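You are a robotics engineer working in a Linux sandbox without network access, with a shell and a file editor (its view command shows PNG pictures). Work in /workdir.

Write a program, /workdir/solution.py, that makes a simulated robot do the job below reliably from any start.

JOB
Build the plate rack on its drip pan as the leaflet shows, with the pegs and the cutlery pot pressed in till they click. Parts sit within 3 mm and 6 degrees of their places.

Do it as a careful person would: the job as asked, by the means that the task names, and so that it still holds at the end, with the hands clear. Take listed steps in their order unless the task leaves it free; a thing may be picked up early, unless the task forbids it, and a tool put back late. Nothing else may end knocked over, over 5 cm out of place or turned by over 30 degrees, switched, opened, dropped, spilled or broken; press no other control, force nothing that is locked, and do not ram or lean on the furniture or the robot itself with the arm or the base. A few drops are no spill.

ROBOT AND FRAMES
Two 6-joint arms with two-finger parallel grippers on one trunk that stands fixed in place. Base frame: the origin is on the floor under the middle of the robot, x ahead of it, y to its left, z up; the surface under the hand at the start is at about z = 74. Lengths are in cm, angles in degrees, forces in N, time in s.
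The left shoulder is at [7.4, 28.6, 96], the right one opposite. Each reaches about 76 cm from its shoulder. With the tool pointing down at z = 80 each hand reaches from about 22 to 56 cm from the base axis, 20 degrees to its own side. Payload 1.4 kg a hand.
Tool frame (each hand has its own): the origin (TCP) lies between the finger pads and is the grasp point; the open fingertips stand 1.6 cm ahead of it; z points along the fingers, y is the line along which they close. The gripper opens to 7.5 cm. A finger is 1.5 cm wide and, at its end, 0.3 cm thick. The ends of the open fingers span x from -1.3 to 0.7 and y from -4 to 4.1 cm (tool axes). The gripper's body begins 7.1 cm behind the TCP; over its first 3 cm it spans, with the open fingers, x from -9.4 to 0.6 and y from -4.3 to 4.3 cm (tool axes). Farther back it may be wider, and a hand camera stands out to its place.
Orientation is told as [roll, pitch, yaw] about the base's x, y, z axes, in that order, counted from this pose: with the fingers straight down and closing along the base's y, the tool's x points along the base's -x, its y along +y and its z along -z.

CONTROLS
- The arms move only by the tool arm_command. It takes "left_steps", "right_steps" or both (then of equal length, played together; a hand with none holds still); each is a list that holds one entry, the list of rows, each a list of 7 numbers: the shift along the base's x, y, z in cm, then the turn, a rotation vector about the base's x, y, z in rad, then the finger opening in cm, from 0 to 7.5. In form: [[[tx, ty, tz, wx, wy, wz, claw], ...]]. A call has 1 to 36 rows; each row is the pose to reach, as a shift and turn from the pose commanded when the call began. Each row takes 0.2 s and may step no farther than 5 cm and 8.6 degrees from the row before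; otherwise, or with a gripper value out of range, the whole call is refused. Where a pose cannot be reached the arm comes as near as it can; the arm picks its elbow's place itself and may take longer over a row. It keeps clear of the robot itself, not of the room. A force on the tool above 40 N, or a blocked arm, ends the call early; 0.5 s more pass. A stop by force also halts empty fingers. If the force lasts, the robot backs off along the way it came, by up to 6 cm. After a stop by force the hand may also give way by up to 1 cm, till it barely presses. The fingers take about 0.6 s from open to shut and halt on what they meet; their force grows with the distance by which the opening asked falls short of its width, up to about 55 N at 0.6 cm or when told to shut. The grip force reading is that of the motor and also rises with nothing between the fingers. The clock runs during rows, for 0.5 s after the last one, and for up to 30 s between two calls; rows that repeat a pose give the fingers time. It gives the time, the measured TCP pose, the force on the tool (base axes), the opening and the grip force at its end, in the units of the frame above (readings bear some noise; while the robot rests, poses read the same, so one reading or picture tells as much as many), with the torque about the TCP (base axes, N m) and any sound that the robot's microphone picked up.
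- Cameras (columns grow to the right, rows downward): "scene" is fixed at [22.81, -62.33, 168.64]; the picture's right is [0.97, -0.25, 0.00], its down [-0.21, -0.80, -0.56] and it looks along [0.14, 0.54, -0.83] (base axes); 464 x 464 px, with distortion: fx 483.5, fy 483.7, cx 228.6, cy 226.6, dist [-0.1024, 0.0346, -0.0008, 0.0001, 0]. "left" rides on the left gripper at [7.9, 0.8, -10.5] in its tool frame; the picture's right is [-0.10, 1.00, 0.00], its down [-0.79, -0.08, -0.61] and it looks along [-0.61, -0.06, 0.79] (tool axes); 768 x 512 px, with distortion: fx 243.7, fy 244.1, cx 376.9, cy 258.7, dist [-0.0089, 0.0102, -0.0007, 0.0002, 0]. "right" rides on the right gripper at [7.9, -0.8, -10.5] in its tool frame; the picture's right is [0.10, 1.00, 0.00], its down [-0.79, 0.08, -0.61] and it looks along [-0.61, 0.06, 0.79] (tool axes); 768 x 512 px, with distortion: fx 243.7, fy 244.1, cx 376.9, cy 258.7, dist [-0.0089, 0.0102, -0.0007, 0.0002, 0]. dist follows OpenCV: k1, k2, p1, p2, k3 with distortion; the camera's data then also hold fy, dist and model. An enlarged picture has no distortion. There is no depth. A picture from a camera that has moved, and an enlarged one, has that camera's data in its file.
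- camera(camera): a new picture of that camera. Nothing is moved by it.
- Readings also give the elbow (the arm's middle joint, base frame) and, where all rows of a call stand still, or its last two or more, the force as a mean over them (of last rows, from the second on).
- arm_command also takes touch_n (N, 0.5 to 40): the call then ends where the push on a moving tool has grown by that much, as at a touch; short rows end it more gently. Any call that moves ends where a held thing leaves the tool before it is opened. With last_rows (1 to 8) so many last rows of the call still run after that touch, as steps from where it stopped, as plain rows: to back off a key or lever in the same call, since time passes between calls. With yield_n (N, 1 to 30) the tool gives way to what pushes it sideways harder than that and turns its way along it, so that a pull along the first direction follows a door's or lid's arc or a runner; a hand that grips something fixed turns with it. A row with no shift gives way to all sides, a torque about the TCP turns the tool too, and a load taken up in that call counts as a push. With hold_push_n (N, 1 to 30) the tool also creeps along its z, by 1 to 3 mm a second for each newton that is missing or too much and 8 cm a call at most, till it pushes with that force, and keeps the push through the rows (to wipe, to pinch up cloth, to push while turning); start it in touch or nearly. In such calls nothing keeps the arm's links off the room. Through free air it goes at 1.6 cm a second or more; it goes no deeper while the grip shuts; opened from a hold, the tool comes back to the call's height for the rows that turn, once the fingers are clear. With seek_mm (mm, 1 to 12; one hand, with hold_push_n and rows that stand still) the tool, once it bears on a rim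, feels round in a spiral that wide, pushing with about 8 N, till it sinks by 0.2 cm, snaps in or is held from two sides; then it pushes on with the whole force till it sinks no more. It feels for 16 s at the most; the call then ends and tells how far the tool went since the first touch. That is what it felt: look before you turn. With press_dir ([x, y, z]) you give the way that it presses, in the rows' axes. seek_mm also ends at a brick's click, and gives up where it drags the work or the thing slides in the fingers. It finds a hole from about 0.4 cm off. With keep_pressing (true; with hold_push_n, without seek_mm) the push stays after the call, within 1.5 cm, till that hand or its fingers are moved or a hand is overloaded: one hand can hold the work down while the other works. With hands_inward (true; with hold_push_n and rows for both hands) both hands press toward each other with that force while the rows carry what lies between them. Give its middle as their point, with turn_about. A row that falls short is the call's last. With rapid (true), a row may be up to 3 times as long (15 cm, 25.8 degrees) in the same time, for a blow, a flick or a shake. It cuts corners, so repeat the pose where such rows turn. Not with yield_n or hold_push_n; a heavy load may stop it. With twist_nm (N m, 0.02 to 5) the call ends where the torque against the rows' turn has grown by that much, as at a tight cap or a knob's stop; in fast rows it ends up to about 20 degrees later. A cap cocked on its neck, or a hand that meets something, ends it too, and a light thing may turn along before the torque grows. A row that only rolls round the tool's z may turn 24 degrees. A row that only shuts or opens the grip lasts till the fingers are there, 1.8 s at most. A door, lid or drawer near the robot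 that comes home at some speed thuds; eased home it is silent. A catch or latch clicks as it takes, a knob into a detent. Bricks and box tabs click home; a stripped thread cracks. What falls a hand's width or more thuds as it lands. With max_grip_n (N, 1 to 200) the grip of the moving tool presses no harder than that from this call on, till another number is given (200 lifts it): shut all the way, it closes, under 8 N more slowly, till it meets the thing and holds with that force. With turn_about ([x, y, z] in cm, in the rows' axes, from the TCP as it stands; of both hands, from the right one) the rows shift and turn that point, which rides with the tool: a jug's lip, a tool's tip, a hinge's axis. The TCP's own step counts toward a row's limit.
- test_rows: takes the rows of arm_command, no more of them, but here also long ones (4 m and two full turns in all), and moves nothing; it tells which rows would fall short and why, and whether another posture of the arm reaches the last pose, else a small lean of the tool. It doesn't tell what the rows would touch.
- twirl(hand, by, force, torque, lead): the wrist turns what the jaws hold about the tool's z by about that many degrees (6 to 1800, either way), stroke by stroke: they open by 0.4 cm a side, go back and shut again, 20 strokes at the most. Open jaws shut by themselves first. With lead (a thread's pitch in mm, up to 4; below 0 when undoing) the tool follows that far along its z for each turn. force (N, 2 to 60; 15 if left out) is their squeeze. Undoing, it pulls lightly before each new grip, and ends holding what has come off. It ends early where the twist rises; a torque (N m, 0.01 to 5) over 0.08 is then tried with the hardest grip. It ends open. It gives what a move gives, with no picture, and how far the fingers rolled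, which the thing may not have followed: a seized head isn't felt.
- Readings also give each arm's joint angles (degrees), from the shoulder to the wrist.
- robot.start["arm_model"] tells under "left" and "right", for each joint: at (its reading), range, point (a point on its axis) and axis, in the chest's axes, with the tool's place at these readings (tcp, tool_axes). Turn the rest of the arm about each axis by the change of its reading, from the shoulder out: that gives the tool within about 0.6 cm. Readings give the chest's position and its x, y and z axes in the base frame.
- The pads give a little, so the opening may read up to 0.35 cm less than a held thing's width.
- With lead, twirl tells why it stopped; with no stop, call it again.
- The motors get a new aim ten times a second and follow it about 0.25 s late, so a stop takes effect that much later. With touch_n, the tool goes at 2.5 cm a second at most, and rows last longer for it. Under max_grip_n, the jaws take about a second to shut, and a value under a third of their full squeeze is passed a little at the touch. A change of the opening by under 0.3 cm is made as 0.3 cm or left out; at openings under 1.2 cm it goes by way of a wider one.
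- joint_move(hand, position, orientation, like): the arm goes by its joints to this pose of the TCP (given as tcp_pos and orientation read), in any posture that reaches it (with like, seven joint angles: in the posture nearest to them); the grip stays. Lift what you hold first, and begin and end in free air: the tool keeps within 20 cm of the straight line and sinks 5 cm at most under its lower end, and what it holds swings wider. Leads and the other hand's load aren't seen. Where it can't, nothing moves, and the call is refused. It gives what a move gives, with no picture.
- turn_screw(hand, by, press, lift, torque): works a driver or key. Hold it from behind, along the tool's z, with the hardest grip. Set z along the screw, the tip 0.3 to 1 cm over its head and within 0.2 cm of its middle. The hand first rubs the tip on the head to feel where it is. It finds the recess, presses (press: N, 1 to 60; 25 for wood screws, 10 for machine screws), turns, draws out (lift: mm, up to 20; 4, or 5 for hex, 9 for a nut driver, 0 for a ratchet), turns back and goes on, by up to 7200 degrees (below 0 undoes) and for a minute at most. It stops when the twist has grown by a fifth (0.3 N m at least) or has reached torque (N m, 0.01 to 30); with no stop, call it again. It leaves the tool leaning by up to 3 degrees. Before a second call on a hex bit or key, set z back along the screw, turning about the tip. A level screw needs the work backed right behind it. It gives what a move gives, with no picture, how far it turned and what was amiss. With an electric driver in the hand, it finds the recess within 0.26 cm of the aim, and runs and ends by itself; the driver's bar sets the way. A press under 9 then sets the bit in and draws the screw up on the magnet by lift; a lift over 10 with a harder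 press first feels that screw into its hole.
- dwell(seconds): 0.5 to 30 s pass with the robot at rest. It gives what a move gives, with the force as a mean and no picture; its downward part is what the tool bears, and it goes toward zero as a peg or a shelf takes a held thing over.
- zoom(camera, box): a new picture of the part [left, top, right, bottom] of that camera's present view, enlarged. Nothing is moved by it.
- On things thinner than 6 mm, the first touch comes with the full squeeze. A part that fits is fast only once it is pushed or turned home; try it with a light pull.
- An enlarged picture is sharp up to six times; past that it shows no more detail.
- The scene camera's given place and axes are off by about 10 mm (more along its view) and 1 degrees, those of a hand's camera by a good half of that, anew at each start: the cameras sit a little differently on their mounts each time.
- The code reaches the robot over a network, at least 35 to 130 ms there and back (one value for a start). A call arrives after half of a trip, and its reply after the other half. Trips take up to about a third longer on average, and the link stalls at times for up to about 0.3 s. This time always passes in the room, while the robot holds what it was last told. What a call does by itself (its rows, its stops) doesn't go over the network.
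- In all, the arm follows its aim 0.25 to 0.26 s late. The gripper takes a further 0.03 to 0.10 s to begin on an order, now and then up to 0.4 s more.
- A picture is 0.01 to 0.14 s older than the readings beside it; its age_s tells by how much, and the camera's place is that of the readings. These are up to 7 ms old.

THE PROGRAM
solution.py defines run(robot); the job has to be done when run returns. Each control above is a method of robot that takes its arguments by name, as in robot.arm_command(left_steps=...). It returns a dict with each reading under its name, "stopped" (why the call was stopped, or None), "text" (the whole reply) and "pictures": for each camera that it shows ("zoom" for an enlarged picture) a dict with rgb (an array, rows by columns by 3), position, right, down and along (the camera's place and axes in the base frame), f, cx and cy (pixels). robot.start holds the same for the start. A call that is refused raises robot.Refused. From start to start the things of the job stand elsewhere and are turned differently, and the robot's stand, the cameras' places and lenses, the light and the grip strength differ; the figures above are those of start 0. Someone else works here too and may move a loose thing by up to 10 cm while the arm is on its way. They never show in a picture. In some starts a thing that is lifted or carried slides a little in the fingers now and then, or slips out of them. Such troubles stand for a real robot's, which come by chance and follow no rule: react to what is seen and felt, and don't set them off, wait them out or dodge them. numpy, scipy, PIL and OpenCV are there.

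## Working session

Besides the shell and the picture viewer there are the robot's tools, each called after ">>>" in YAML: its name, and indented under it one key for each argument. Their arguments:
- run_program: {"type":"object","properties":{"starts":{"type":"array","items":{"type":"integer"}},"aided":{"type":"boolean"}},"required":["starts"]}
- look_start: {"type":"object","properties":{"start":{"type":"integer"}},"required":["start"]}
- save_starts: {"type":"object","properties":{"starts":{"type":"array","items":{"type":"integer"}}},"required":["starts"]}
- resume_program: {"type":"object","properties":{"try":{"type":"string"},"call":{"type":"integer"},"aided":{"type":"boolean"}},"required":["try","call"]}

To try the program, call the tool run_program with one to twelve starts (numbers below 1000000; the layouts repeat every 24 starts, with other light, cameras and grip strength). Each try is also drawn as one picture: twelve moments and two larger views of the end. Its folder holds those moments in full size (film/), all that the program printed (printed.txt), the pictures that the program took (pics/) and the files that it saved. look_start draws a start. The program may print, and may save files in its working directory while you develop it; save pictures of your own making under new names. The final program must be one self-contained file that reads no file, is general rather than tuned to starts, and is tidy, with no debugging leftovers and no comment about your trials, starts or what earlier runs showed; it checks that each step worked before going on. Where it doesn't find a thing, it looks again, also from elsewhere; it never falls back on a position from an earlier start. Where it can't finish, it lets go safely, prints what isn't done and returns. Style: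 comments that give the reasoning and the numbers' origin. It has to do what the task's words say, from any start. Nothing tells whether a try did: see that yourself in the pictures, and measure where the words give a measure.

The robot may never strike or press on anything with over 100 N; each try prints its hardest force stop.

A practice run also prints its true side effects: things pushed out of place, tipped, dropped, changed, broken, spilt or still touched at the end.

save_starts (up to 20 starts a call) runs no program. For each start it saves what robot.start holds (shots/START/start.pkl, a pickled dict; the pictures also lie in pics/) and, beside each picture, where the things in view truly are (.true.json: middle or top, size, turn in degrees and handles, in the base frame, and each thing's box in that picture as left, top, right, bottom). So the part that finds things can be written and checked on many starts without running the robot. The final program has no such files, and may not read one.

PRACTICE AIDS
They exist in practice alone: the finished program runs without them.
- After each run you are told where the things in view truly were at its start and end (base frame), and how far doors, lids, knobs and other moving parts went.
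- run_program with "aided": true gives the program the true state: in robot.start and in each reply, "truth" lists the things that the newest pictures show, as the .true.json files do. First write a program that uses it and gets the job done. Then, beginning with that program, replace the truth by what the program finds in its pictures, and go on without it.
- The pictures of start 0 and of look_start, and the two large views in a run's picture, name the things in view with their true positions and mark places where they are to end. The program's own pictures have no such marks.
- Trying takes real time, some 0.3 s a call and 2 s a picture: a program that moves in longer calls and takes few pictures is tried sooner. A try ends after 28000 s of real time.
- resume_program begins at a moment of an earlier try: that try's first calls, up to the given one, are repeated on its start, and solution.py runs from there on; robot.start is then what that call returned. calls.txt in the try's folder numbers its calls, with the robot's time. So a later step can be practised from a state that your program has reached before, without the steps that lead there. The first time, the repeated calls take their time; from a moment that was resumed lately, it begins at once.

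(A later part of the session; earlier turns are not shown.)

```bash
cd /workdir; cat src/j_job.py
```

```text
# ---------------------------------------------------------------------------------------------
# The two arms at the table: looking, travelling, taking and passing things
# ---------------------------------------------------------------------------------------------

LEAFLET = Shape(plain=[((-30, 5, 16), (54, 10, 34))])  # with room for its spread, in a frame that leans back
LEAFLET_AT = pose((0, 20, 0), turn([-0.38, 0, 0]))     # from the peg stand
# Moves that may have gone unseen: of a part between the pads (tool axes), and of one that lies about.
# A thing that was moved farther than that counts as missing and is sought anew.
SLIDE = spread((0.6, 0.05, 0.6), (0.5, 5, 0.5))
NUDGE = spread((0.4, 0.4, 0.05), (0.3, 0.3, 2))
# Poses, in a thing's own frame, at which it looks much the same: a hole or a pin farther on, or end for end.
BY_HOLES = [pose((x, 0, 0)) for x in (-9.75, -4.75, 4.75, 9.75)]
LOOKALIKES = {"foot": [pose((x, 0, 0)) for x in PIN_X[::2]], "plain rail": BY_HOLES,
              "green rail": BY_HOLES + [pose(rotation=yawed(180))], "pan": BY_HOLES[1:3] + [pose((0, y, 0)) for y in PIN_X[::2]],
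              "pot": [pose(POT_HEIGHT * UP, turn([math.pi, 0, 0]))],
              **{kind: [pose((height - less) * UP, turn([math.pi, 0, 0])) for less in (0, TENON)]
                 for kind, height in PEG_HEIGHT.items()}}
# Places to look from, mirrored for the two arms: degrees inward about the shoulder, radius, height,
# lean, and degrees that the camera glances inward. Each spot of the table shows from two or more.
STATIONS = [(35, 27, 100, 12, 0), (45, 30, 93, 20, -30), (40, 35, 101, 25, 20), (35, 24, 97, -12, 0), (15, 35, 101, 25, -25),
            (5, 27, 100, 12, 0), (-10, 22, 97, -12, 0), (-15, 35, 101, 25, 25), (-40, 35, 101, 25, 0), (-45, 24, 97, -5, 0)]


def between_pads(thing, cov):
    """A covariance in the axes of the tool that holds the thing, put into the thing's own."""
    return in_axes(thing.frame).T @ cov @ in_axes(thing.frame)


def shifts(reach, step):
    """A square grid of shifts on the table, the shortest first."""
    return sorted(itertools.product(range(-reach, reach + 1, step), repeat=2), key=norm)


def framing(thing):
    return WIDE if thing.kind in BARS else CLOSE


class Bench:
    def __init__(self, robot):
        self.world = World()
        self.arms = [Arm(robot, side, self.world) for side in ("left", "right")]
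        self.pan, self.stand, self.pot = Thing("pan"), Thing("stand"), Thing("pot")
        self.kit = [self.pan, self.stand, *map(Thing, ("green rail", "plain rail", "plain rail", "foot", "foot")), self.pot]
        self.view, self.surveys = None, 0

    def other(self, arm):
        return self.arms[arm is self.arms[0]]

    def held(self, arm):
        return next((thing for thing in self.world.things if thing.holder is arm), None)

    def solids(self, things):
        """Those of the things that stand on the table, with their poses; and the leaflet and the robot's chest."""
        standing = [thing for thing in things if thing.frame is not None and not thing.holder]
        leaflet = [(LEAFLET, self.stand.frame @ LEAFLET_AT)] if self.stand in standing else []
        return [(thing.shape, thing.frame) for thing in standing] + leaflet + [(CHEST, pose())]

    def room(self, *solids, without=None):
        """All that is in the way, with any further solids. A fixture that is being sought still counts where it was."""
        things = dict.fromkeys([*self.world.things, self.stand, self.pan, *self.pan.riders])
        return Room([*solids, *self.solids(thing for thing in things if thing is not without)])

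    def surroundings(self, arm):
        """The room with the other arm in it, and the balls of this hand and its load."""
        other, load, balls = self.other(arm), self.held(arm), hand_balls(max(arm.width, arm.opening))
        if load:
            own = load.shape.balls()
            balls = np.r_[balls, np.c_[apply(load.frame, own[:, :3]), own[:, 3]]]
        return self.room(arm_solid(other, other.tool, other.width)), balls

    def travel(self, arm, goal, pace=3.5):
        room, balls = self.surroundings(arm)
        arm.follow(room.route(arm, goal, balls), pace)

    def reaches(self, arm, goal):
        """Travel to a pose that the job can do without, and tell whether the arm got there."""
        try:
            self.travel(arm, goal)
        except Unreachable:
            return False
        return True

    def first_free(self, arm, tools, wanted):
        """The first of the tool poses that is in reach and has the wanted clearance, or None."""
        (room, balls), tools = self.surroundings(arm), np.array(tools)
        good = np.isfinite(strain(arm, tools)) & (room.clearance(arm, tools, balls) > wanted)
        return tools[good.argmax()] if good.any() else None

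    def park(self, arm):
        way = math.copysign(55, arm.linkage.base[1])
        goal = tool_pose(arm.linkage.base + yawed(way) @ [27, 0, 3], way, 10)
        if norm(gap(goal, arm.tool)) > 6:
            self.travel(arm, goal)

    # -- Looking

    def look(self, arm, box, watched=(), fingers=False):
        """Take a picture and learn from all that shows in it; returns what did. The rack and the fixtures come
        first, as they tell where the camera is. The watched things and the hand's own load may have moved a little."""
        world, load, astray = self.world, self.held(arm), {thing: NUDGE for thing in watched}
        if load and not HANDLING[load.kind].fills(arm.width):
            raise Missing([load])
        self.view = view = arm.picture(box)
        if fingers:
            world.see_fingers(view)
        view.cover_gripper(arm.mount, arm.width, 0.2)
        order, seen = world.things, []
        for thing in order:
            thing.last_fit = None
            if thing is load or thing.holder and thing in watched:
                astray[thing] = between_pads(thing, SLIDE)
        # One part of the rack may show a single edge and be fitted to the wrong one, so first all count together.
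        if self.pan in order and self.pan.riders:
            if world.see(self.pan, view, astray.pop(self.pan, None), self.pan.riders):
                seen.append(self.pan)
            else:
                order = [thing for thing in order if thing not in (self.pan, *self.pan.riders)]
        first = [*reversed(self.pan.riders), self.pan, self.stand]
        order.sort(key=lambda thing: first.index(thing) if thing in first else len(first) + bool(thing.holder))
        seen += [thing for thing in order if world.see(thing, view, astray.get(thing))]
        view.eye = arm.eye
        return seen

    def confirm(self, arm, box, *things):
        """Look, and if need be again with less trust in the arm, before giving up on the things' places."""
        for box in (box, WIDE):
            seen = self.look(arm, box, things)
            if all(thing in seen for thing in things):
                return
            arm.unsettle(0.3, 3)
        raise Missing([thing for thing in things if thing not in seen])

    def rule_out_lookalikes(self, thing):
        lookalikes = [other for other in LOOKALIKES[thing.kind] if (thing.frame @ other)[2, 2] > -0.9]  # none on its head
        if lookalikes and self.world.swap_if_better(thing, self.view, lookalikes):
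            raise Failed(f"the {thing.kind} lies otherwise than it seemed")

    def lose(self, thing):
        thing.searches = 0
        if thing.kind in HANDLING and not thing.holder:
            thing.given_up = thing.given_up + [thing.frame[:3, 3]]
        for member in (thing, *thing.riders):
            self.world.forget(member)

    def survey(self):
        """Look at all of the table, each time from slightly other places. Returns the views,
        and gives up on the places of the things that mostly didn't show where they should."""
        views, verdicts, aside = [], {thing: [] for thing in self.world.things}, (0, 9, -9)[self.surveys % 3]
        for arm in self.arms:
            self.park(self.other(arm))
            inward = -math.copysign(1, arm.linkage.base[1])
            arm.opening = arm.opening if self.held(arm) else FULL_OPEN
            for count, (azimuth, radius, z, lean, glance) in enumerate(STATIONS):
                x, y, _ = arm.linkage.base + yawed(inward * (azimuth + aside)) @ [radius + abs(aside) / 3, 0, 0]
                tool = self.first_free(arm, [tool_pose([x, y, z + up], inward * (azimuth + glance), lean) for up in (0, 4)], 2.5)
                if tool is not None and self.reaches(arm, tool):
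                    seen = self.look(arm, WIDE, fingers=not self.surveys and count < 3)
                    views.append(self.view)
                    for thing in verdicts:
                        verdicts[thing] += [thing in seen] if thing.last_fit and not thing.holder else []
        self.surveys += 1
        for thing, shown in verdicts.items():
            if len(shown) > 2 and np.mean(shown) < 0.3 and thing in self.world.things:
                self.lose(thing)
        return views

    # -- Taking and passing

    def close_on(self, arm, thing, grasp, lying=True):
        """From back along the fingers, go in by sight and shut them on the thing."""
        how = HANDLING[thing.kind]
        arm.opening = how.opening
        arm.tried.append(thing.frame @ grasp)
        self.travel(arm, backed(thing.frame @ grasp, BACK))
        self.confirm(arm, WIDE, thing)
        if lying:
            self.rule_out_lookalikes(thing)
        arm.settle(backed(thing.frame @ grasp, BACK), 0.4)
        if not arm.line(thing.frame @ grasp):
            raise Failed(f"the {thing.kind} is out of the {arm.side} arm's reach")
        self.look(arm, framing(thing), [thing])
        if thing.last_fit and min(thing.last_fit.support, 2 * thing.last_fit.marks) < ENOUGH:  # here the fingers shade its marks
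            self.confirm(arm, WIDE, thing)
        arm.settle(thing.frame @ grasp, 0.17)
        arm.grip(0)
        if not how.fills(arm.width):
            raise Missing([thing])

    def take(self, arm, thing):
        """The thing now rides with the hand. The pads have centred it and squared it to themselves."""
        self.world.hand_over(thing, arm)
        self.world.loosen([thing], between_pads(thing, spread((0.08, 0.45, 0.08), (2, 0.7, 2))))

    def pick(self, arm, thing, grasp):
        self.park(self.other(arm))
        self.close_on(arm, thing, grasp)
        thing.origin = thing.frame
        self.take(arm, thing)
        arm.line(raised(arm.tool, LIFT))
        self.confirm(arm, framing(thing), thing)

    def pass_over(self, thing, meeting, grasp):
        giver, taker = thing.holder, self.other(thing.holder)
        self.travel(giver, meeting)
        self.confirm(giver, framing(thing), thing)
        self.world.hand_over(thing, None)
        try:
            self.close_on(taker, thing, grasp, lying=False)
        except Failed:
            self.world.hand_over(thing, giver)
            raise
        self.take(taker, thing)
        giver.grip(HANDLING[thing.kind].opening)
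        giver.line(backed(giver.tool, BACK))
        self.park(giver)
        self.confirm(taker, framing(thing), thing)

    def descend(self, thing, frame, reach):
        """Aim the held thing at a pose and then ever lower, by `reach` at most, till it is held up: till
        the arm trails by more than friction explains, or pushes. A harder push would bend the wrist."""
        arm, idle = thing.holder, thing.holder.force[2]
        for depth in np.arange(0, reach, 0.33):
            arm.steer(raised(frame, -depth) @ inv(thing.frame), free=False)
            trail, push = thing.pose[2, 3] - frame[2, 3] + depth, arm.force[2] - idle
            if trail > 0.75 or push > 7 or trail > 0.45 and push > 3:
                break
        arm.unsettle(0.5, 2)
        self.world.loosen([thing], between_pads(thing, spread(0.03, 0.2)))

    def let_go(self, thing):
        arm = thing.holder
        if norm(gap(arm.aim, arm.read)[:3]) > 0.25:
            arm.steer(arm.tool, free=False)  # a hand that still pushes would drop as it opens
        self.world.hand_over(thing, None)
        self.world.loosen([thing], spread(0.12, 1))
        arm.grip(HANDLING[thing.kind].opening)
        arm.unsettle(0, 1.5)
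        arm.line(backed(arm.tool, BACK))

    def set_down(self, thing):
        """Put a held thing back where it was taken from, or else on the nearest free spot."""
        arm, balls = thing.holder, thing.shape.balls()
        if thing.collar is not None and thing.origin[2, 2] > 0.9:
            thing.origin = self.stand.frame @ thing.collar
        lowest = (apply(thing.pose, balls[:, :3])[:, 2] - balls[:, 3]).min()
        spots = [pose((x, y, TABLE_Z - lowest)) @ thing.pose for x, y in shifts(20, 4)]
        # The table is known to reach as far toward the robot as the peg board does.
        spots = [spot for spot in spots if apply(inv(self.stand.frame) @ spot, balls[:, :3])[:, 1].min() > 4 - BOARD[1] / 2]
        tools = raised(np.array([*thing.origin @ HANDLING[thing.kind].spins, *spots]), LIFT) @ inv(thing.frame)
        tool = self.first_free(arm, tools, 1.0)
        if tool is None:
            raise Failed(f"there is no room to set the {thing.kind} down")
        # Looks shift all that is known together, so the spot is kept in the frame of the stand.
        over = inv(self.stand.frame) @ raised(tool, 1.8 - LIFT) @ thing.frame
        self.travel(arm, tool)
        for _ in range(2):
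            self.look(arm, framing(thing))
            arm.settle(self.stand.frame @ over @ inv(thing.frame), 0.08)
        self.descend(thing, self.stand.frame @ over, 3)
        self.let_go(thing)

    def onward(self, giver, kind, grasp, finish, again):
        """The best way to pass a part to the other hand, and if need be and `again` back once more,
        given each arm's cost to finish with each grasp: its cost, meeting pose and the taker's grasp."""
        how, taker = HANDLING[kind], self.other(giver)
        cost, meetings = takeovers(giver, taker, kind, grasp)
        least, rest = cost.min((0, 2)), finish[taker].copy()
        if again and np.isinf(least + rest).all():
            for k in np.argsort(least)[:min(8, np.isfinite(least).sum())]:
                rest[k] = self.onward(taker, kind, how.grasps[k], finish, False)[0]
        cost += rest[:, None]
        for m, k, s in zip(*np.unravel_index(np.argsort(cost, None)[:min(30, np.isfinite(cost).sum())], cost.shape)):
            frame, theirs = meetings[m] @ inv(grasp), how.spins[s] @ how.grasps[k]
            tools = np.array([frame @ theirs, backed(frame @ theirs, BACK), meetings[m], backed(meetings[m], BACK)])
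            room, hand = self.room(arm_solid(giver, meetings[m], how.opening)), hand_balls(how.opening)
            if (room.clearance(taker, tools[:2], hand).min() > 0.3 and self.room().clearance(giver, tools[2:], hand).min() > 2
                    and self.room().distance(np.r_[riding(tools[0], hand), apply(frame, SHAPES[kind].balls()[:, :3])]).min() > 4):
                return cost[m, k, s], meetings[m], theirs
        return np.inf, None, None
```

```bash
cd /workdir; cat src/f_arm.py src/e_world.py
```

```text
# ---------------------------------------------------------------------------------------------
# One arm: its errors, its moves and its camera
# ---------------------------------------------------------------------------------------------

# The true pose differs from the read one by: joint offsets; a wobble of the joints that changes
# as they move; sag under weight; a step of the arm's base; and a step of the camera's mount.
# The priors are the task's figures, shared out as fits to pictures of the kit share them out.
OFFSETS, WOBBLE, SAG, BASE, MOUNT = slice(0, 6), slice(6, 12), slice(12, 19), slice(19, 25), slice(25, 31)
WOBBLE_SPREAD = np.radians([0.12, 0.1, 0.1, 0.15, 0.15, 0.15])
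PLAY = math.radians(0.14)  # the first joint's wobble is its backlash, this much to either side
ARM_PRIOR = block_diag(np.diag(np.radians([0.8, 0.8, 0.8, 1.8, 2.2, 2.8]) ** 2), np.diag(WOBBLE_SPREAD ** 2),
                       np.diag(np.radians([0.1, 0.15, 0.4, 0.8, 0.2, 0.2, 0.2]) ** 2),
                       spread(0.5, (0.8, 1.0, 0)), spread(0.6, 0.6))
FULL_OPEN = 7.5
# The joints are springs: N m per rad that they trail their aim, from the readings under a push.
STIFFNESS = np.degrees([2.0, 6.2, 7.0, 0.23, 0.18, 0.1])
# Parts of the camera's picture to enlarge: all that the gripper leaves free, and the work at the fingertips.
WIDE, CLOSE = [84, 0, 684, 400], [168, 0, 600, 288]
AFAR, AFAR_RAY = [276, 132, 492, 276], (0, -0.22, 1)  # the other hand's work, and that part's middle in the camera's axes


class Failed(Exception):
    """A step did not work out; the job looks again and tries anew."""


class Unreachable(Failed):
    """A move was not made, or not all of it, but nothing was touched."""


class Missing(Failed):
    """The places of these things are in doubt, and they have to be sought anew."""

    def __init__(self, things, why=None):
        super().__init__(why or "the " + " and the ".join(thing.kind for thing in things) + " did not show where expected")
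        self.things = things


class Arm:
    def __init__(self, robot, side, world):
        self.robot, self.side, self.world = robot, side, world
        self.linkage = Linkage(robot.start["arm_model"][side], np.array(robot.start["chest position"]))
        self.errors, self.slot, self.q = np.zeros(len(ARM_PRIOR)), None, np.zeros(6)
        self.load = np.zeros(6)  # N m on the joints from what the hand pushes on
        world.enter(self, ARM_PRIOR)
        self.take(robot.start)
        self.given_mount = inv(self.read) @ camera_pose(robot.start["pictures"][side])
        self.aim = self.read     # what the present command would read in free air, on average
        self.opening, self.clicks = FULL_OPEN, 0
        self.tried = []          # tool poses that were tried for the part in hand and have not served

    # -- From readings to true poses and back

    def sag_slopes(self, q):
        """Joint turns per sag number: four joints flex with their load, three lie on one side of their play."""
        torque = (self.linkage.weight_torques(q) + self.load)[..., None] * np.eye(6)
        return np.concatenate([torque[..., 1:5], np.tanh(torque[..., 3:] / 0.1)], -1)

    def joint_errors(self, q):
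        return self.errors[OFFSETS] + self.errors[WOBBLE] + self.sag_slopes(q) @ self.errors[SAG]

    def amend(self, step):
        self.errors = self.errors + step
        self.stance = nudged(pose(self.linkage.base), self.errors[BASE]) @ pose(-self.linkage.base)
        self.true_q = self.q + self.joint_errors(self.q)
        self.tool = self.stance @ self.linkage.chain(self.true_q)[0]

    @property
    def mount(self):
        return nudged(self.given_mount, self.errors[MOUNT])

    @property
    def eye(self):
        return self.tool @ self.mount

    @property
    def pose(self):
        return self.tool

    @property
    def shape(self):
        return Balls(hand_balls(self.width))

    def tool_slopes(self):
        jacobian, out = self.linkage.jacobian(self.true_q), np.zeros((6, len(self.errors)))
        out[:, OFFSETS] = out[:, WOBBLE] = jacobian
        out[:, SAG], out[:, BASE] = jacobian @ self.sag_slopes(self.q), carried(self.tool[:3, 3] - self.linkage.base)
        return out

    def mount_slopes(self):
        out = np.zeros((6, len(self.errors)))
        out[:, MOUNT] = in_axes(self.tool)
        return out

    def joints_for(self, tools):
        """The joint readings at which the tool truly has these poses."""
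        q = self.linkage.joints(inv(self.stance) @ tools)
        return q - self.joint_errors(q - self.errors[OFFSETS])

    def tools_at(self, q):
        return self.stance @ self.linkage.chain(q + self.joint_errors(q))[0]

    def rewobble(self, keep, fresh, mean):
        slot, step = self.slot[WOBBLE], np.zeros(len(self.errors))
        self.world.remap(slot, self.world.wide(slot, keep * np.eye(6)), np.diag(fresh ** 2))
        step[WOBBLE] = mean - self.errors[WOBBLE]
        self.amend(step)

    def unsettle(self, keep, size=1.0):
        """Part of the wobble is drawn anew, `size` times as wide as in free air."""
        self.rewobble(keep, math.sqrt(1 - keep ** 2) * size * WOBBLE_SPREAD, keep * self.errors[WOBBLE])

    def take(self, reply):
        orientation = Rotation.from_euler("xyz", reply[self.side + "_orientation"], degrees=True).as_matrix()
        self.read = pose(reply[self.side + "_tcp_pos"], orientation @ FINGERS_DOWN)
        self.width = reply[self.side + "_grip_width"]
        self.force = np.array(reply.get(self.side + "_mean force") or reply[self.side + "_ft_force"], float)
        turned, self.q = self.linkage.joints(self.read) - self.q, self.linkage.joints(self.read)
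        # The wobble is mostly new after the joints have turned by 20 degrees.
        keep = np.full(6, 0.93 * math.exp(-norm(turned) / 0.35))
        fresh, mean = np.sqrt(1 - keep ** 2) * WOBBLE_SPREAD, keep * self.errors[WOBBLE]
        # No weight loads the first joint, so in a slow turn its link stays put till the motor has crossed the play.
        left = self.errors[WOBBLE][0] - turned[0]
        keep[0], fresh[0], mean[0] = (0, WOBBLE_SPREAD[0], 0) if abs(turned[0]) > 12 * PLAY else (
            0.95 if abs(left) < PLAY else 0.3, 0.3 * PLAY, np.clip(left, -PLAY, PLAY))
        self.rewobble(keep, fresh, mean)

    # -- Moves

    def send(self, steps, opening=None, free=True):
        """Play steps from the commanded pose. Each move lands about 0.6 mm off by chance and keeps about
        half of the last one's miss, so a reading in free air counts for 0.6 in what the aim is taken to be."""
        self.opening = float(np.clip(self.opening if opening is None else opening, 0, FULL_OPEN))
        rows = [[*map(float, step), self.opening] for step in steps]
        reply = self.robot.arm_command(**{self.side + "_steps": [rows]})
        self.take(reply)
        miss, balked = gap(self.read, nudged(self.aim, steps[-1])), "out of reach" in reply["text"]
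        self.aim = nudged(nudged(self.aim, steps[-1]), miss * (1 if reply["stopped"] or balked else 0.6 * free))
        self.clicks += any("heard" in line and ("snap" in line or "click" in line) for line in reply["text"].splitlines())
        if reply["stopped"]:
            self.load = np.zeros(6)  # the robot has backed off
            raise Failed(f"the {self.side} arm stopped: {reply['stopped']}")
        if balked and norm(miss[:3]) > 0.5:
            raise Unreachable(f"the {self.side} arm fell short")

    def follow(self, legs, pace=3.5):
        """Go along legs of joint readings at up to `pace` cm a row. The arm lags a quarter of a
        second and would cut corners, so each leg starts and ends slowly."""
        poses = []
        for leg in [np.r_[[self.linkage.joints(self.aim)], legs[0][1:]], *legs[1:]]:
            tools = self.linkage.chain(leg)[0]
            steps = np.array([gap(b, a) for a, b in zip(tools, tools[1:])])
            run = np.r_[0, np.cumsum(np.maximum(norm(steps[:, :3]) / pace, norm(steps[:, 3:]) / 0.125))]
            speeds = np.minimum(1, np.arange(1, math.ceil(run[-1]) + 3) * 0.4)
            at = np.cumsum(np.minimum(speeds, speeds[::-1]))
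            poses.extend(self.linkage.chain(np.array([np.interp(at * run[-1] / at[-1], run, q) for q in leg.T]).T)[0])
        start = self.aim
        for first in range(0, len(poses), 36):
            self.send([gap(tool, start) for tool in poses[first:first + 36]], free=first + 36 >= len(poses))
            start = poses[first:first + 36][-1]

    def line(self, tool, pace=2.0):
        """Move the tool straight toward a true pose, as far as the joints allow. Tells whether they allow all of it."""
        step = gap(tool, self.tool)
        leg = self.joints_for(np.array([nudged(self.tool, step * part) for part in np.linspace(0, 1, 12)]))
        slack = self.linkage.slack(leg)
        count = np.cumprod(slack >= min(0.5, slack[0])).sum()
        if count > 1:
            self.follow([leg[:count]], pace)
        return count == len(leg)

    def steer(self, tool, free=True):
        """A short, slow step to a true pose, and a rest. The first joint's motor takes up its play where the
        link has to turn, and else waits in the middle of it. The aim allows for the springs' giving way to the load."""
        q = self.joints_for(tool)
        q[0] += self.errors[WOBBLE][0] + np.clip(3 * (q[0] - self.q[0]), -PLAY, PLAY)
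        step = gap(self.linkage.chain(q - self.load / STIFFNESS)[0], self.aim)
        count = min(35, 2 + int(max(norm(step[:3]) / 0.5, norm(step[3:]) / 0.05)))
        self.send([step * part for part in [*np.linspace(0, 1, count + 1)[1:], 1]], free=free)

    def settle(self, tool, within):
        """Bring the tool's point to within so many cm of its place, or as near as two steps get."""
        for _ in range(2):
            if norm(gap(tool, self.tool)[:3]) > within:
                self.steer(tool)

    def push(self, tool, force, through):
        """Hold the tool at its true pose against an upward force on the line through a point."""
        before, self.load = self.load, self.linkage.push_torques(self.q, force, through)
        try:
            self.steer(tool, free=False)
        except Unreachable:  # the aim did not get there, so the springs are at least as taut as before
            self.load, self.aim = before, self.linkage.chain(self.q - before / STIFFNESS)[0]
            raise

    def grip(self, opening):
        self.send([np.zeros(6)], opening, free=False)

    # -- The camera

    def picture(self, box):
        view = View(next(iter(self.robot.zoom(camera=self.side, box=box)["pictures"].values())), self.eye)
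        view.arm, view.q = self, self.q
        return view


# ---------------------------------------------------------------------------------------------
# What is known: one Kalman filter over both arms' errors and the poses of all things
# ---------------------------------------------------------------------------------------------

FIT_FLOOR = spread(0.02, 0.06)   # what no single fit can be surer than, the shapes being approximate
PILE_FLOOR = spread(0.07, 0.25)  # likewise for parts that lie on each other with play and are fitted as one
GATE = 30                        # chi-square of six numbers that chance passes once in 25,000 times
ENOUGH = 0.33                    # share of an outline that meets edges; wrong places give about 0.2
PLAIN = 0.5                      # a share that is believed even where the thing wasn't expected
CLEAR = 0.7                      # a share that no other place will better


class Thing:
    """A part or a fixture. `frame` is in the base frame, or in the tool's while an arm holds it."""

    def __init__(self, kind, frame=None):
        self.kind, self.shape, self.frame = kind, SHAPES[kind], frame
        self.holder, self.slot, self.last_fit, self.riders = None, None, None, []
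        self.origin = self.collar = None  # the pose that it was taken from; a peg's pose in the stand's frame
        self.searches = 0                 # how often the table was searched for it since it went missing
        self.given_up = []                # where it was thought to be, but could not be seen or taken

    def amend(self, step):
        self.frame = nudged(self.frame, step)

    @property
    def pose(self):
        return self.holder.tool @ self.frame if self.holder else self.frame

    def vague(self, eye):
        """Steps that one picture can't tell. Only a peg's width would show how far off it is and how it
        leans toward the eye, and a fault of 0.3 mm in that width would make 5 mm or 5 degrees."""
        sight = unit(self.pose[:3, 3] - eye)
        steps = block_diag(1.5 * sight, 0.2 * unit(np.cross(sight, self.pose[:3, 2])))
        return steps if "peg" in self.kind else steps[:0]

    def quality(self, fit):
        """How well a fit bears the thing out. The marks of round parts are too faint to ask for."""
        return fit.support if "peg" in self.kind or self.kind == "pot" else min(fit.support, fit.marks)


class World:
    def __init__(self):
        self.cov, self.members = np.zeros((0, 0)), []

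    @property
    def things(self):
        return [member for member in self.members if isinstance(member, Thing)]

    def enter(self, member, cov):
        member.slot = np.arange(len(self.cov), len(self.cov) + len(cov))
        self.cov = block_diag(self.cov, cov)
        self.members.append(member)
        return member

    def forget(self, thing):
        self.members.remove(thing)
        self.cov = np.delete(np.delete(self.cov, thing.slot, 0), thing.slot, 1)
        for member in self.members:
            member.slot = member.slot - 6 * (member.slot > thing.slot[0])
        thing.frame, thing.holder = thing.pose, None

    def state(self):
        return self.cov.copy(), [(member, dict(vars(member))) for member in self.members]

    def revert(self, state):
        self.cov, self.members = state[0].copy(), [member for member, _ in state[1]]
        for member, values in state[1]:
            vars(member).update(values)

    def wide(self, slot, matrix):
        """A matrix that acts on one member's numbers, widened to act on all."""
        out = np.zeros((len(matrix), len(self.cov)))
        out[:, slot] = matrix
        return out

    def remap(self, slot, matrix, added=0):
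        """The errors in `slot` become matrix @ (all errors), plus new ones of covariance `added`."""
        rows = matrix @ self.cov
        self.cov[slot], self.cov[:, slot] = rows, rows.T
        self.cov[np.ix_(slot, slot)] = rows @ matrix.T + added

    def loosen(self, things, cov):
        """The things may have moved together; cov is in the axes of the first and about its origin."""
        first = things[0].frame
        lever = sum(self.wide(thing.slot, (carried(thing.frame[:3, 3] - first[:3, 3]) @ in_axes(first)).T)
                    for thing in things)
        self.cov += lever.T @ cov @ lever

    def learn(self, matrix, prior, step, cov):
        """Take in that matrix @ errors, of covariance `prior` so far, is `step` with covariance `cov`."""
        gain = np.linalg.solve(prior, matrix @ self.cov).T
        self.cov -= gain @ (prior - cov) @ gain.T
        self.cov = (self.cov + self.cov.T) / 2
        change = gain @ step
        for member in self.members:
            member.amend(change[member.slot])

    def slopes(self, thing, point):
        """How the errors make a thing step at this point, in the base's axes."""
        own, arm = carried(point - thing.pose[:3, 3]), thing.holder
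        if not arm:
            return self.wide(thing.slot, own)
        return (self.wide(thing.slot, own @ in_axes(arm.tool))
                + self.wide(arm.slot, carried(point - arm.tool[:3, 3]) @ arm.tool_slopes()))

    def assume(self, thing, base, point, step, cov, axes=slice(6)):
        """Take in that the thing lies a step farther from its base than thought, give or take cov."""
        matrix = (self.slopes(thing, point) - self.slopes(base, point))[axes]
        self.learn(matrix, matrix @ self.cov @ matrix.T + cov, step, 0)

    def spawn(self, thing, base, local, cov):
        """Enter a thing that sits at `local` in the frame of a base, give or take cov."""
        thing.frame = base.frame @ local
        self.enter(thing, cov)
        self.remap(thing.slot, self.wide(base.slot, carried(thing.frame[:3, 3] - base.frame[:3, 3])), cov)
        return thing

    def hand_over(self, thing, arm):
        """From now on the thing rides with this arm's tool, or with none."""
        hand, at = arm or thing.holder, thing.pose
        ride = self.wide(hand.slot, carried(at[:3, 3] - hand.tool[:3, 3]) @ hand.tool_slopes())
        own = self.wide(thing.slot, np.eye(6))
        self.remap(thing.slot, in_axes(hand.tool).T @ (own - ride) if arm else in_axes(hand.tool) @ own + ride)
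        thing.holder, thing.frame = arm, inv(hand.tool) @ at if arm else at

    def solids(self, without):
        """All that may be in the way of a look, each with the pose of the base frame in its own."""
        return [(CHEST, pose())] + [(member.shape, inv(member.pose)) for member in self.members if member not in without]

    def outline(self, view, thing, riders=()):
        """A function from a pose of the thing to those of its rows, and of its riders', that nothing known hides."""
        eye, group = view.eye[:3, 3], [(member.shape, inv(thing.pose) @ member.pose) for member in (thing, *riders)]
        others = self.solids((thing, view.arm, *riders))

        def visible(frame):
            rows = np.vstack([moved_rows(local, shape.outline(apply(inv(frame @ local), eye))) for shape, local in group])
            ahead = apply(inv(view.eye) @ frame, rows[:, :3])
            rows = rows[view.shows(view.pixels(ahead)) & (ahead[:, 2] > 3) & (norm(ahead) < 65)]
            for solid, back in [(shape, inv(frame @ local)) for shape, local in group] + others:
                rows = rows[~solid.hides(apply(back @ frame, rows[:, :3]), apply(back, eye))]
            return rows
        return visible

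    def apparent(self, thing, arm, at):
        """How the errors make a thing at this pose seem to step in the arm's camera."""
        matrix = -self.wide(arm.slot, carried(at[:3, 3] - arm.eye[:3, 3]) @ arm.mount_slopes())
        ride = self.wide(arm.slot, carried(at[:3, 3] - arm.tool[:3, 3]) @ arm.tool_slopes())
        return matrix + self.slopes(thing, at[:3, 3]) - ride if thing else matrix

    def see_fingers(self, view):
        """The fingers tell how the camera sits on its mount."""
        arm = view.arm
        rows, matrix = finger_outline(arm.width), self.apparent(None, arm, arm.tool)
        prior = matrix @ self.cov @ matrix.T + spread(0.05, 0.5)
        fit = view.fit(lambda frame: rows, arm.tool, prior)
        if fit.support > 0.6:
            self.learn(matrix, prior, fit.step, fit.cov)
        return fit.support > 0.6

    def see(self, thing, view, astray=None, riders=(), firm=False):
        """Fit a thing, with any riders as one, in the view and learn from it. `astray` is the covariance, in
        the thing's axes, of a move that it may have made unseen; that is only believed if it fits clearly
        better. A thing that shows plainly a little way off is taken to have crept there, unless it is `firm`."""
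        view.eye, at = view.arm.eye, thing.pose
        matrix, outline = self.apparent(thing, view.arm, at), self.outline(view, thing, riders)
        prior = matrix @ self.cov @ matrix.T + (PILE_FLOOR if riders else FIT_FLOOR)
        vague = thing.vague(view.eye[:3, 3])
        fit = view.fit(outline, at, prior, vague)
        if fit and astray is not None and thing.quality(fit) < CLEAR:
            wider = prior + in_axes(at) @ astray @ in_axes(at).T
            other = view.fit(outline, at, wider, vague)
            if (other and other.score > 1.15 * fit.score and other.support > fit.support
                    and thing.quality(other) > (PLAIN if norm(other.step[:3]) > 1 else ENOUGH)):
                self.loosen([thing, *riders], astray)
                fit, prior = other, wider
        thing.last_fit = fit
        if not fit or thing.quality(fit) < ENOUGH:
            return False
        if fit.surprise > GATE:
            if firm or thing.quality(fit) < PLAIN:
                return False
            crept = np.outer(fit.step, fit.step)
            self.loosen([thing, *riders], in_axes(at).T @ crept @ in_axes(at))
            prior = prior + crept
        # A long step is taken along slopes that only hold for short ones, so less is learnt from it.
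        bent = spread(0.04 * norm(fit.step[:3]), 0.04 * math.degrees(norm(fit.step[3:])))
        self.learn(matrix, prior + bent, fit.step, fit.cov + 2 * bent)
        return True

    def swap_if_better(self, thing, view, lookalikes):
        """Put a thing that was just seen at one of the poses that look much the same (given in its own
        frame), if its marks show clearly better there. Tells whether they do."""
        outline, loose = self.outline(view, thing, thing.riders), spread(0.25, 1)
        fits = [(view.fit(outline, frame, loose), frame) for frame in thing.frame @ np.array([pose(), *lookalikes])]
        now = fits[0][0]
        better = [(fit, frame) for fit, frame in fits
                  if now and fit and fit.marks > now.marks + 0.08
                  and fit.support > now.support - 0.03 and fit.score > 0.9 * now.score]
        if better:
            fit, frame = max(better, key=lambda pair: pair[0].marks)
            move = nudged(frame, fit.step) @ inv(thing.frame)
            for member in (thing, *thing.riders):
                self.remap(member.slot, self.slopes(member, (move @ member.frame)[:3, 3]))
                member.frame = move @ member.frame
            self.loosen([thing, *thing.riders], loose)
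        return bool(better)
```

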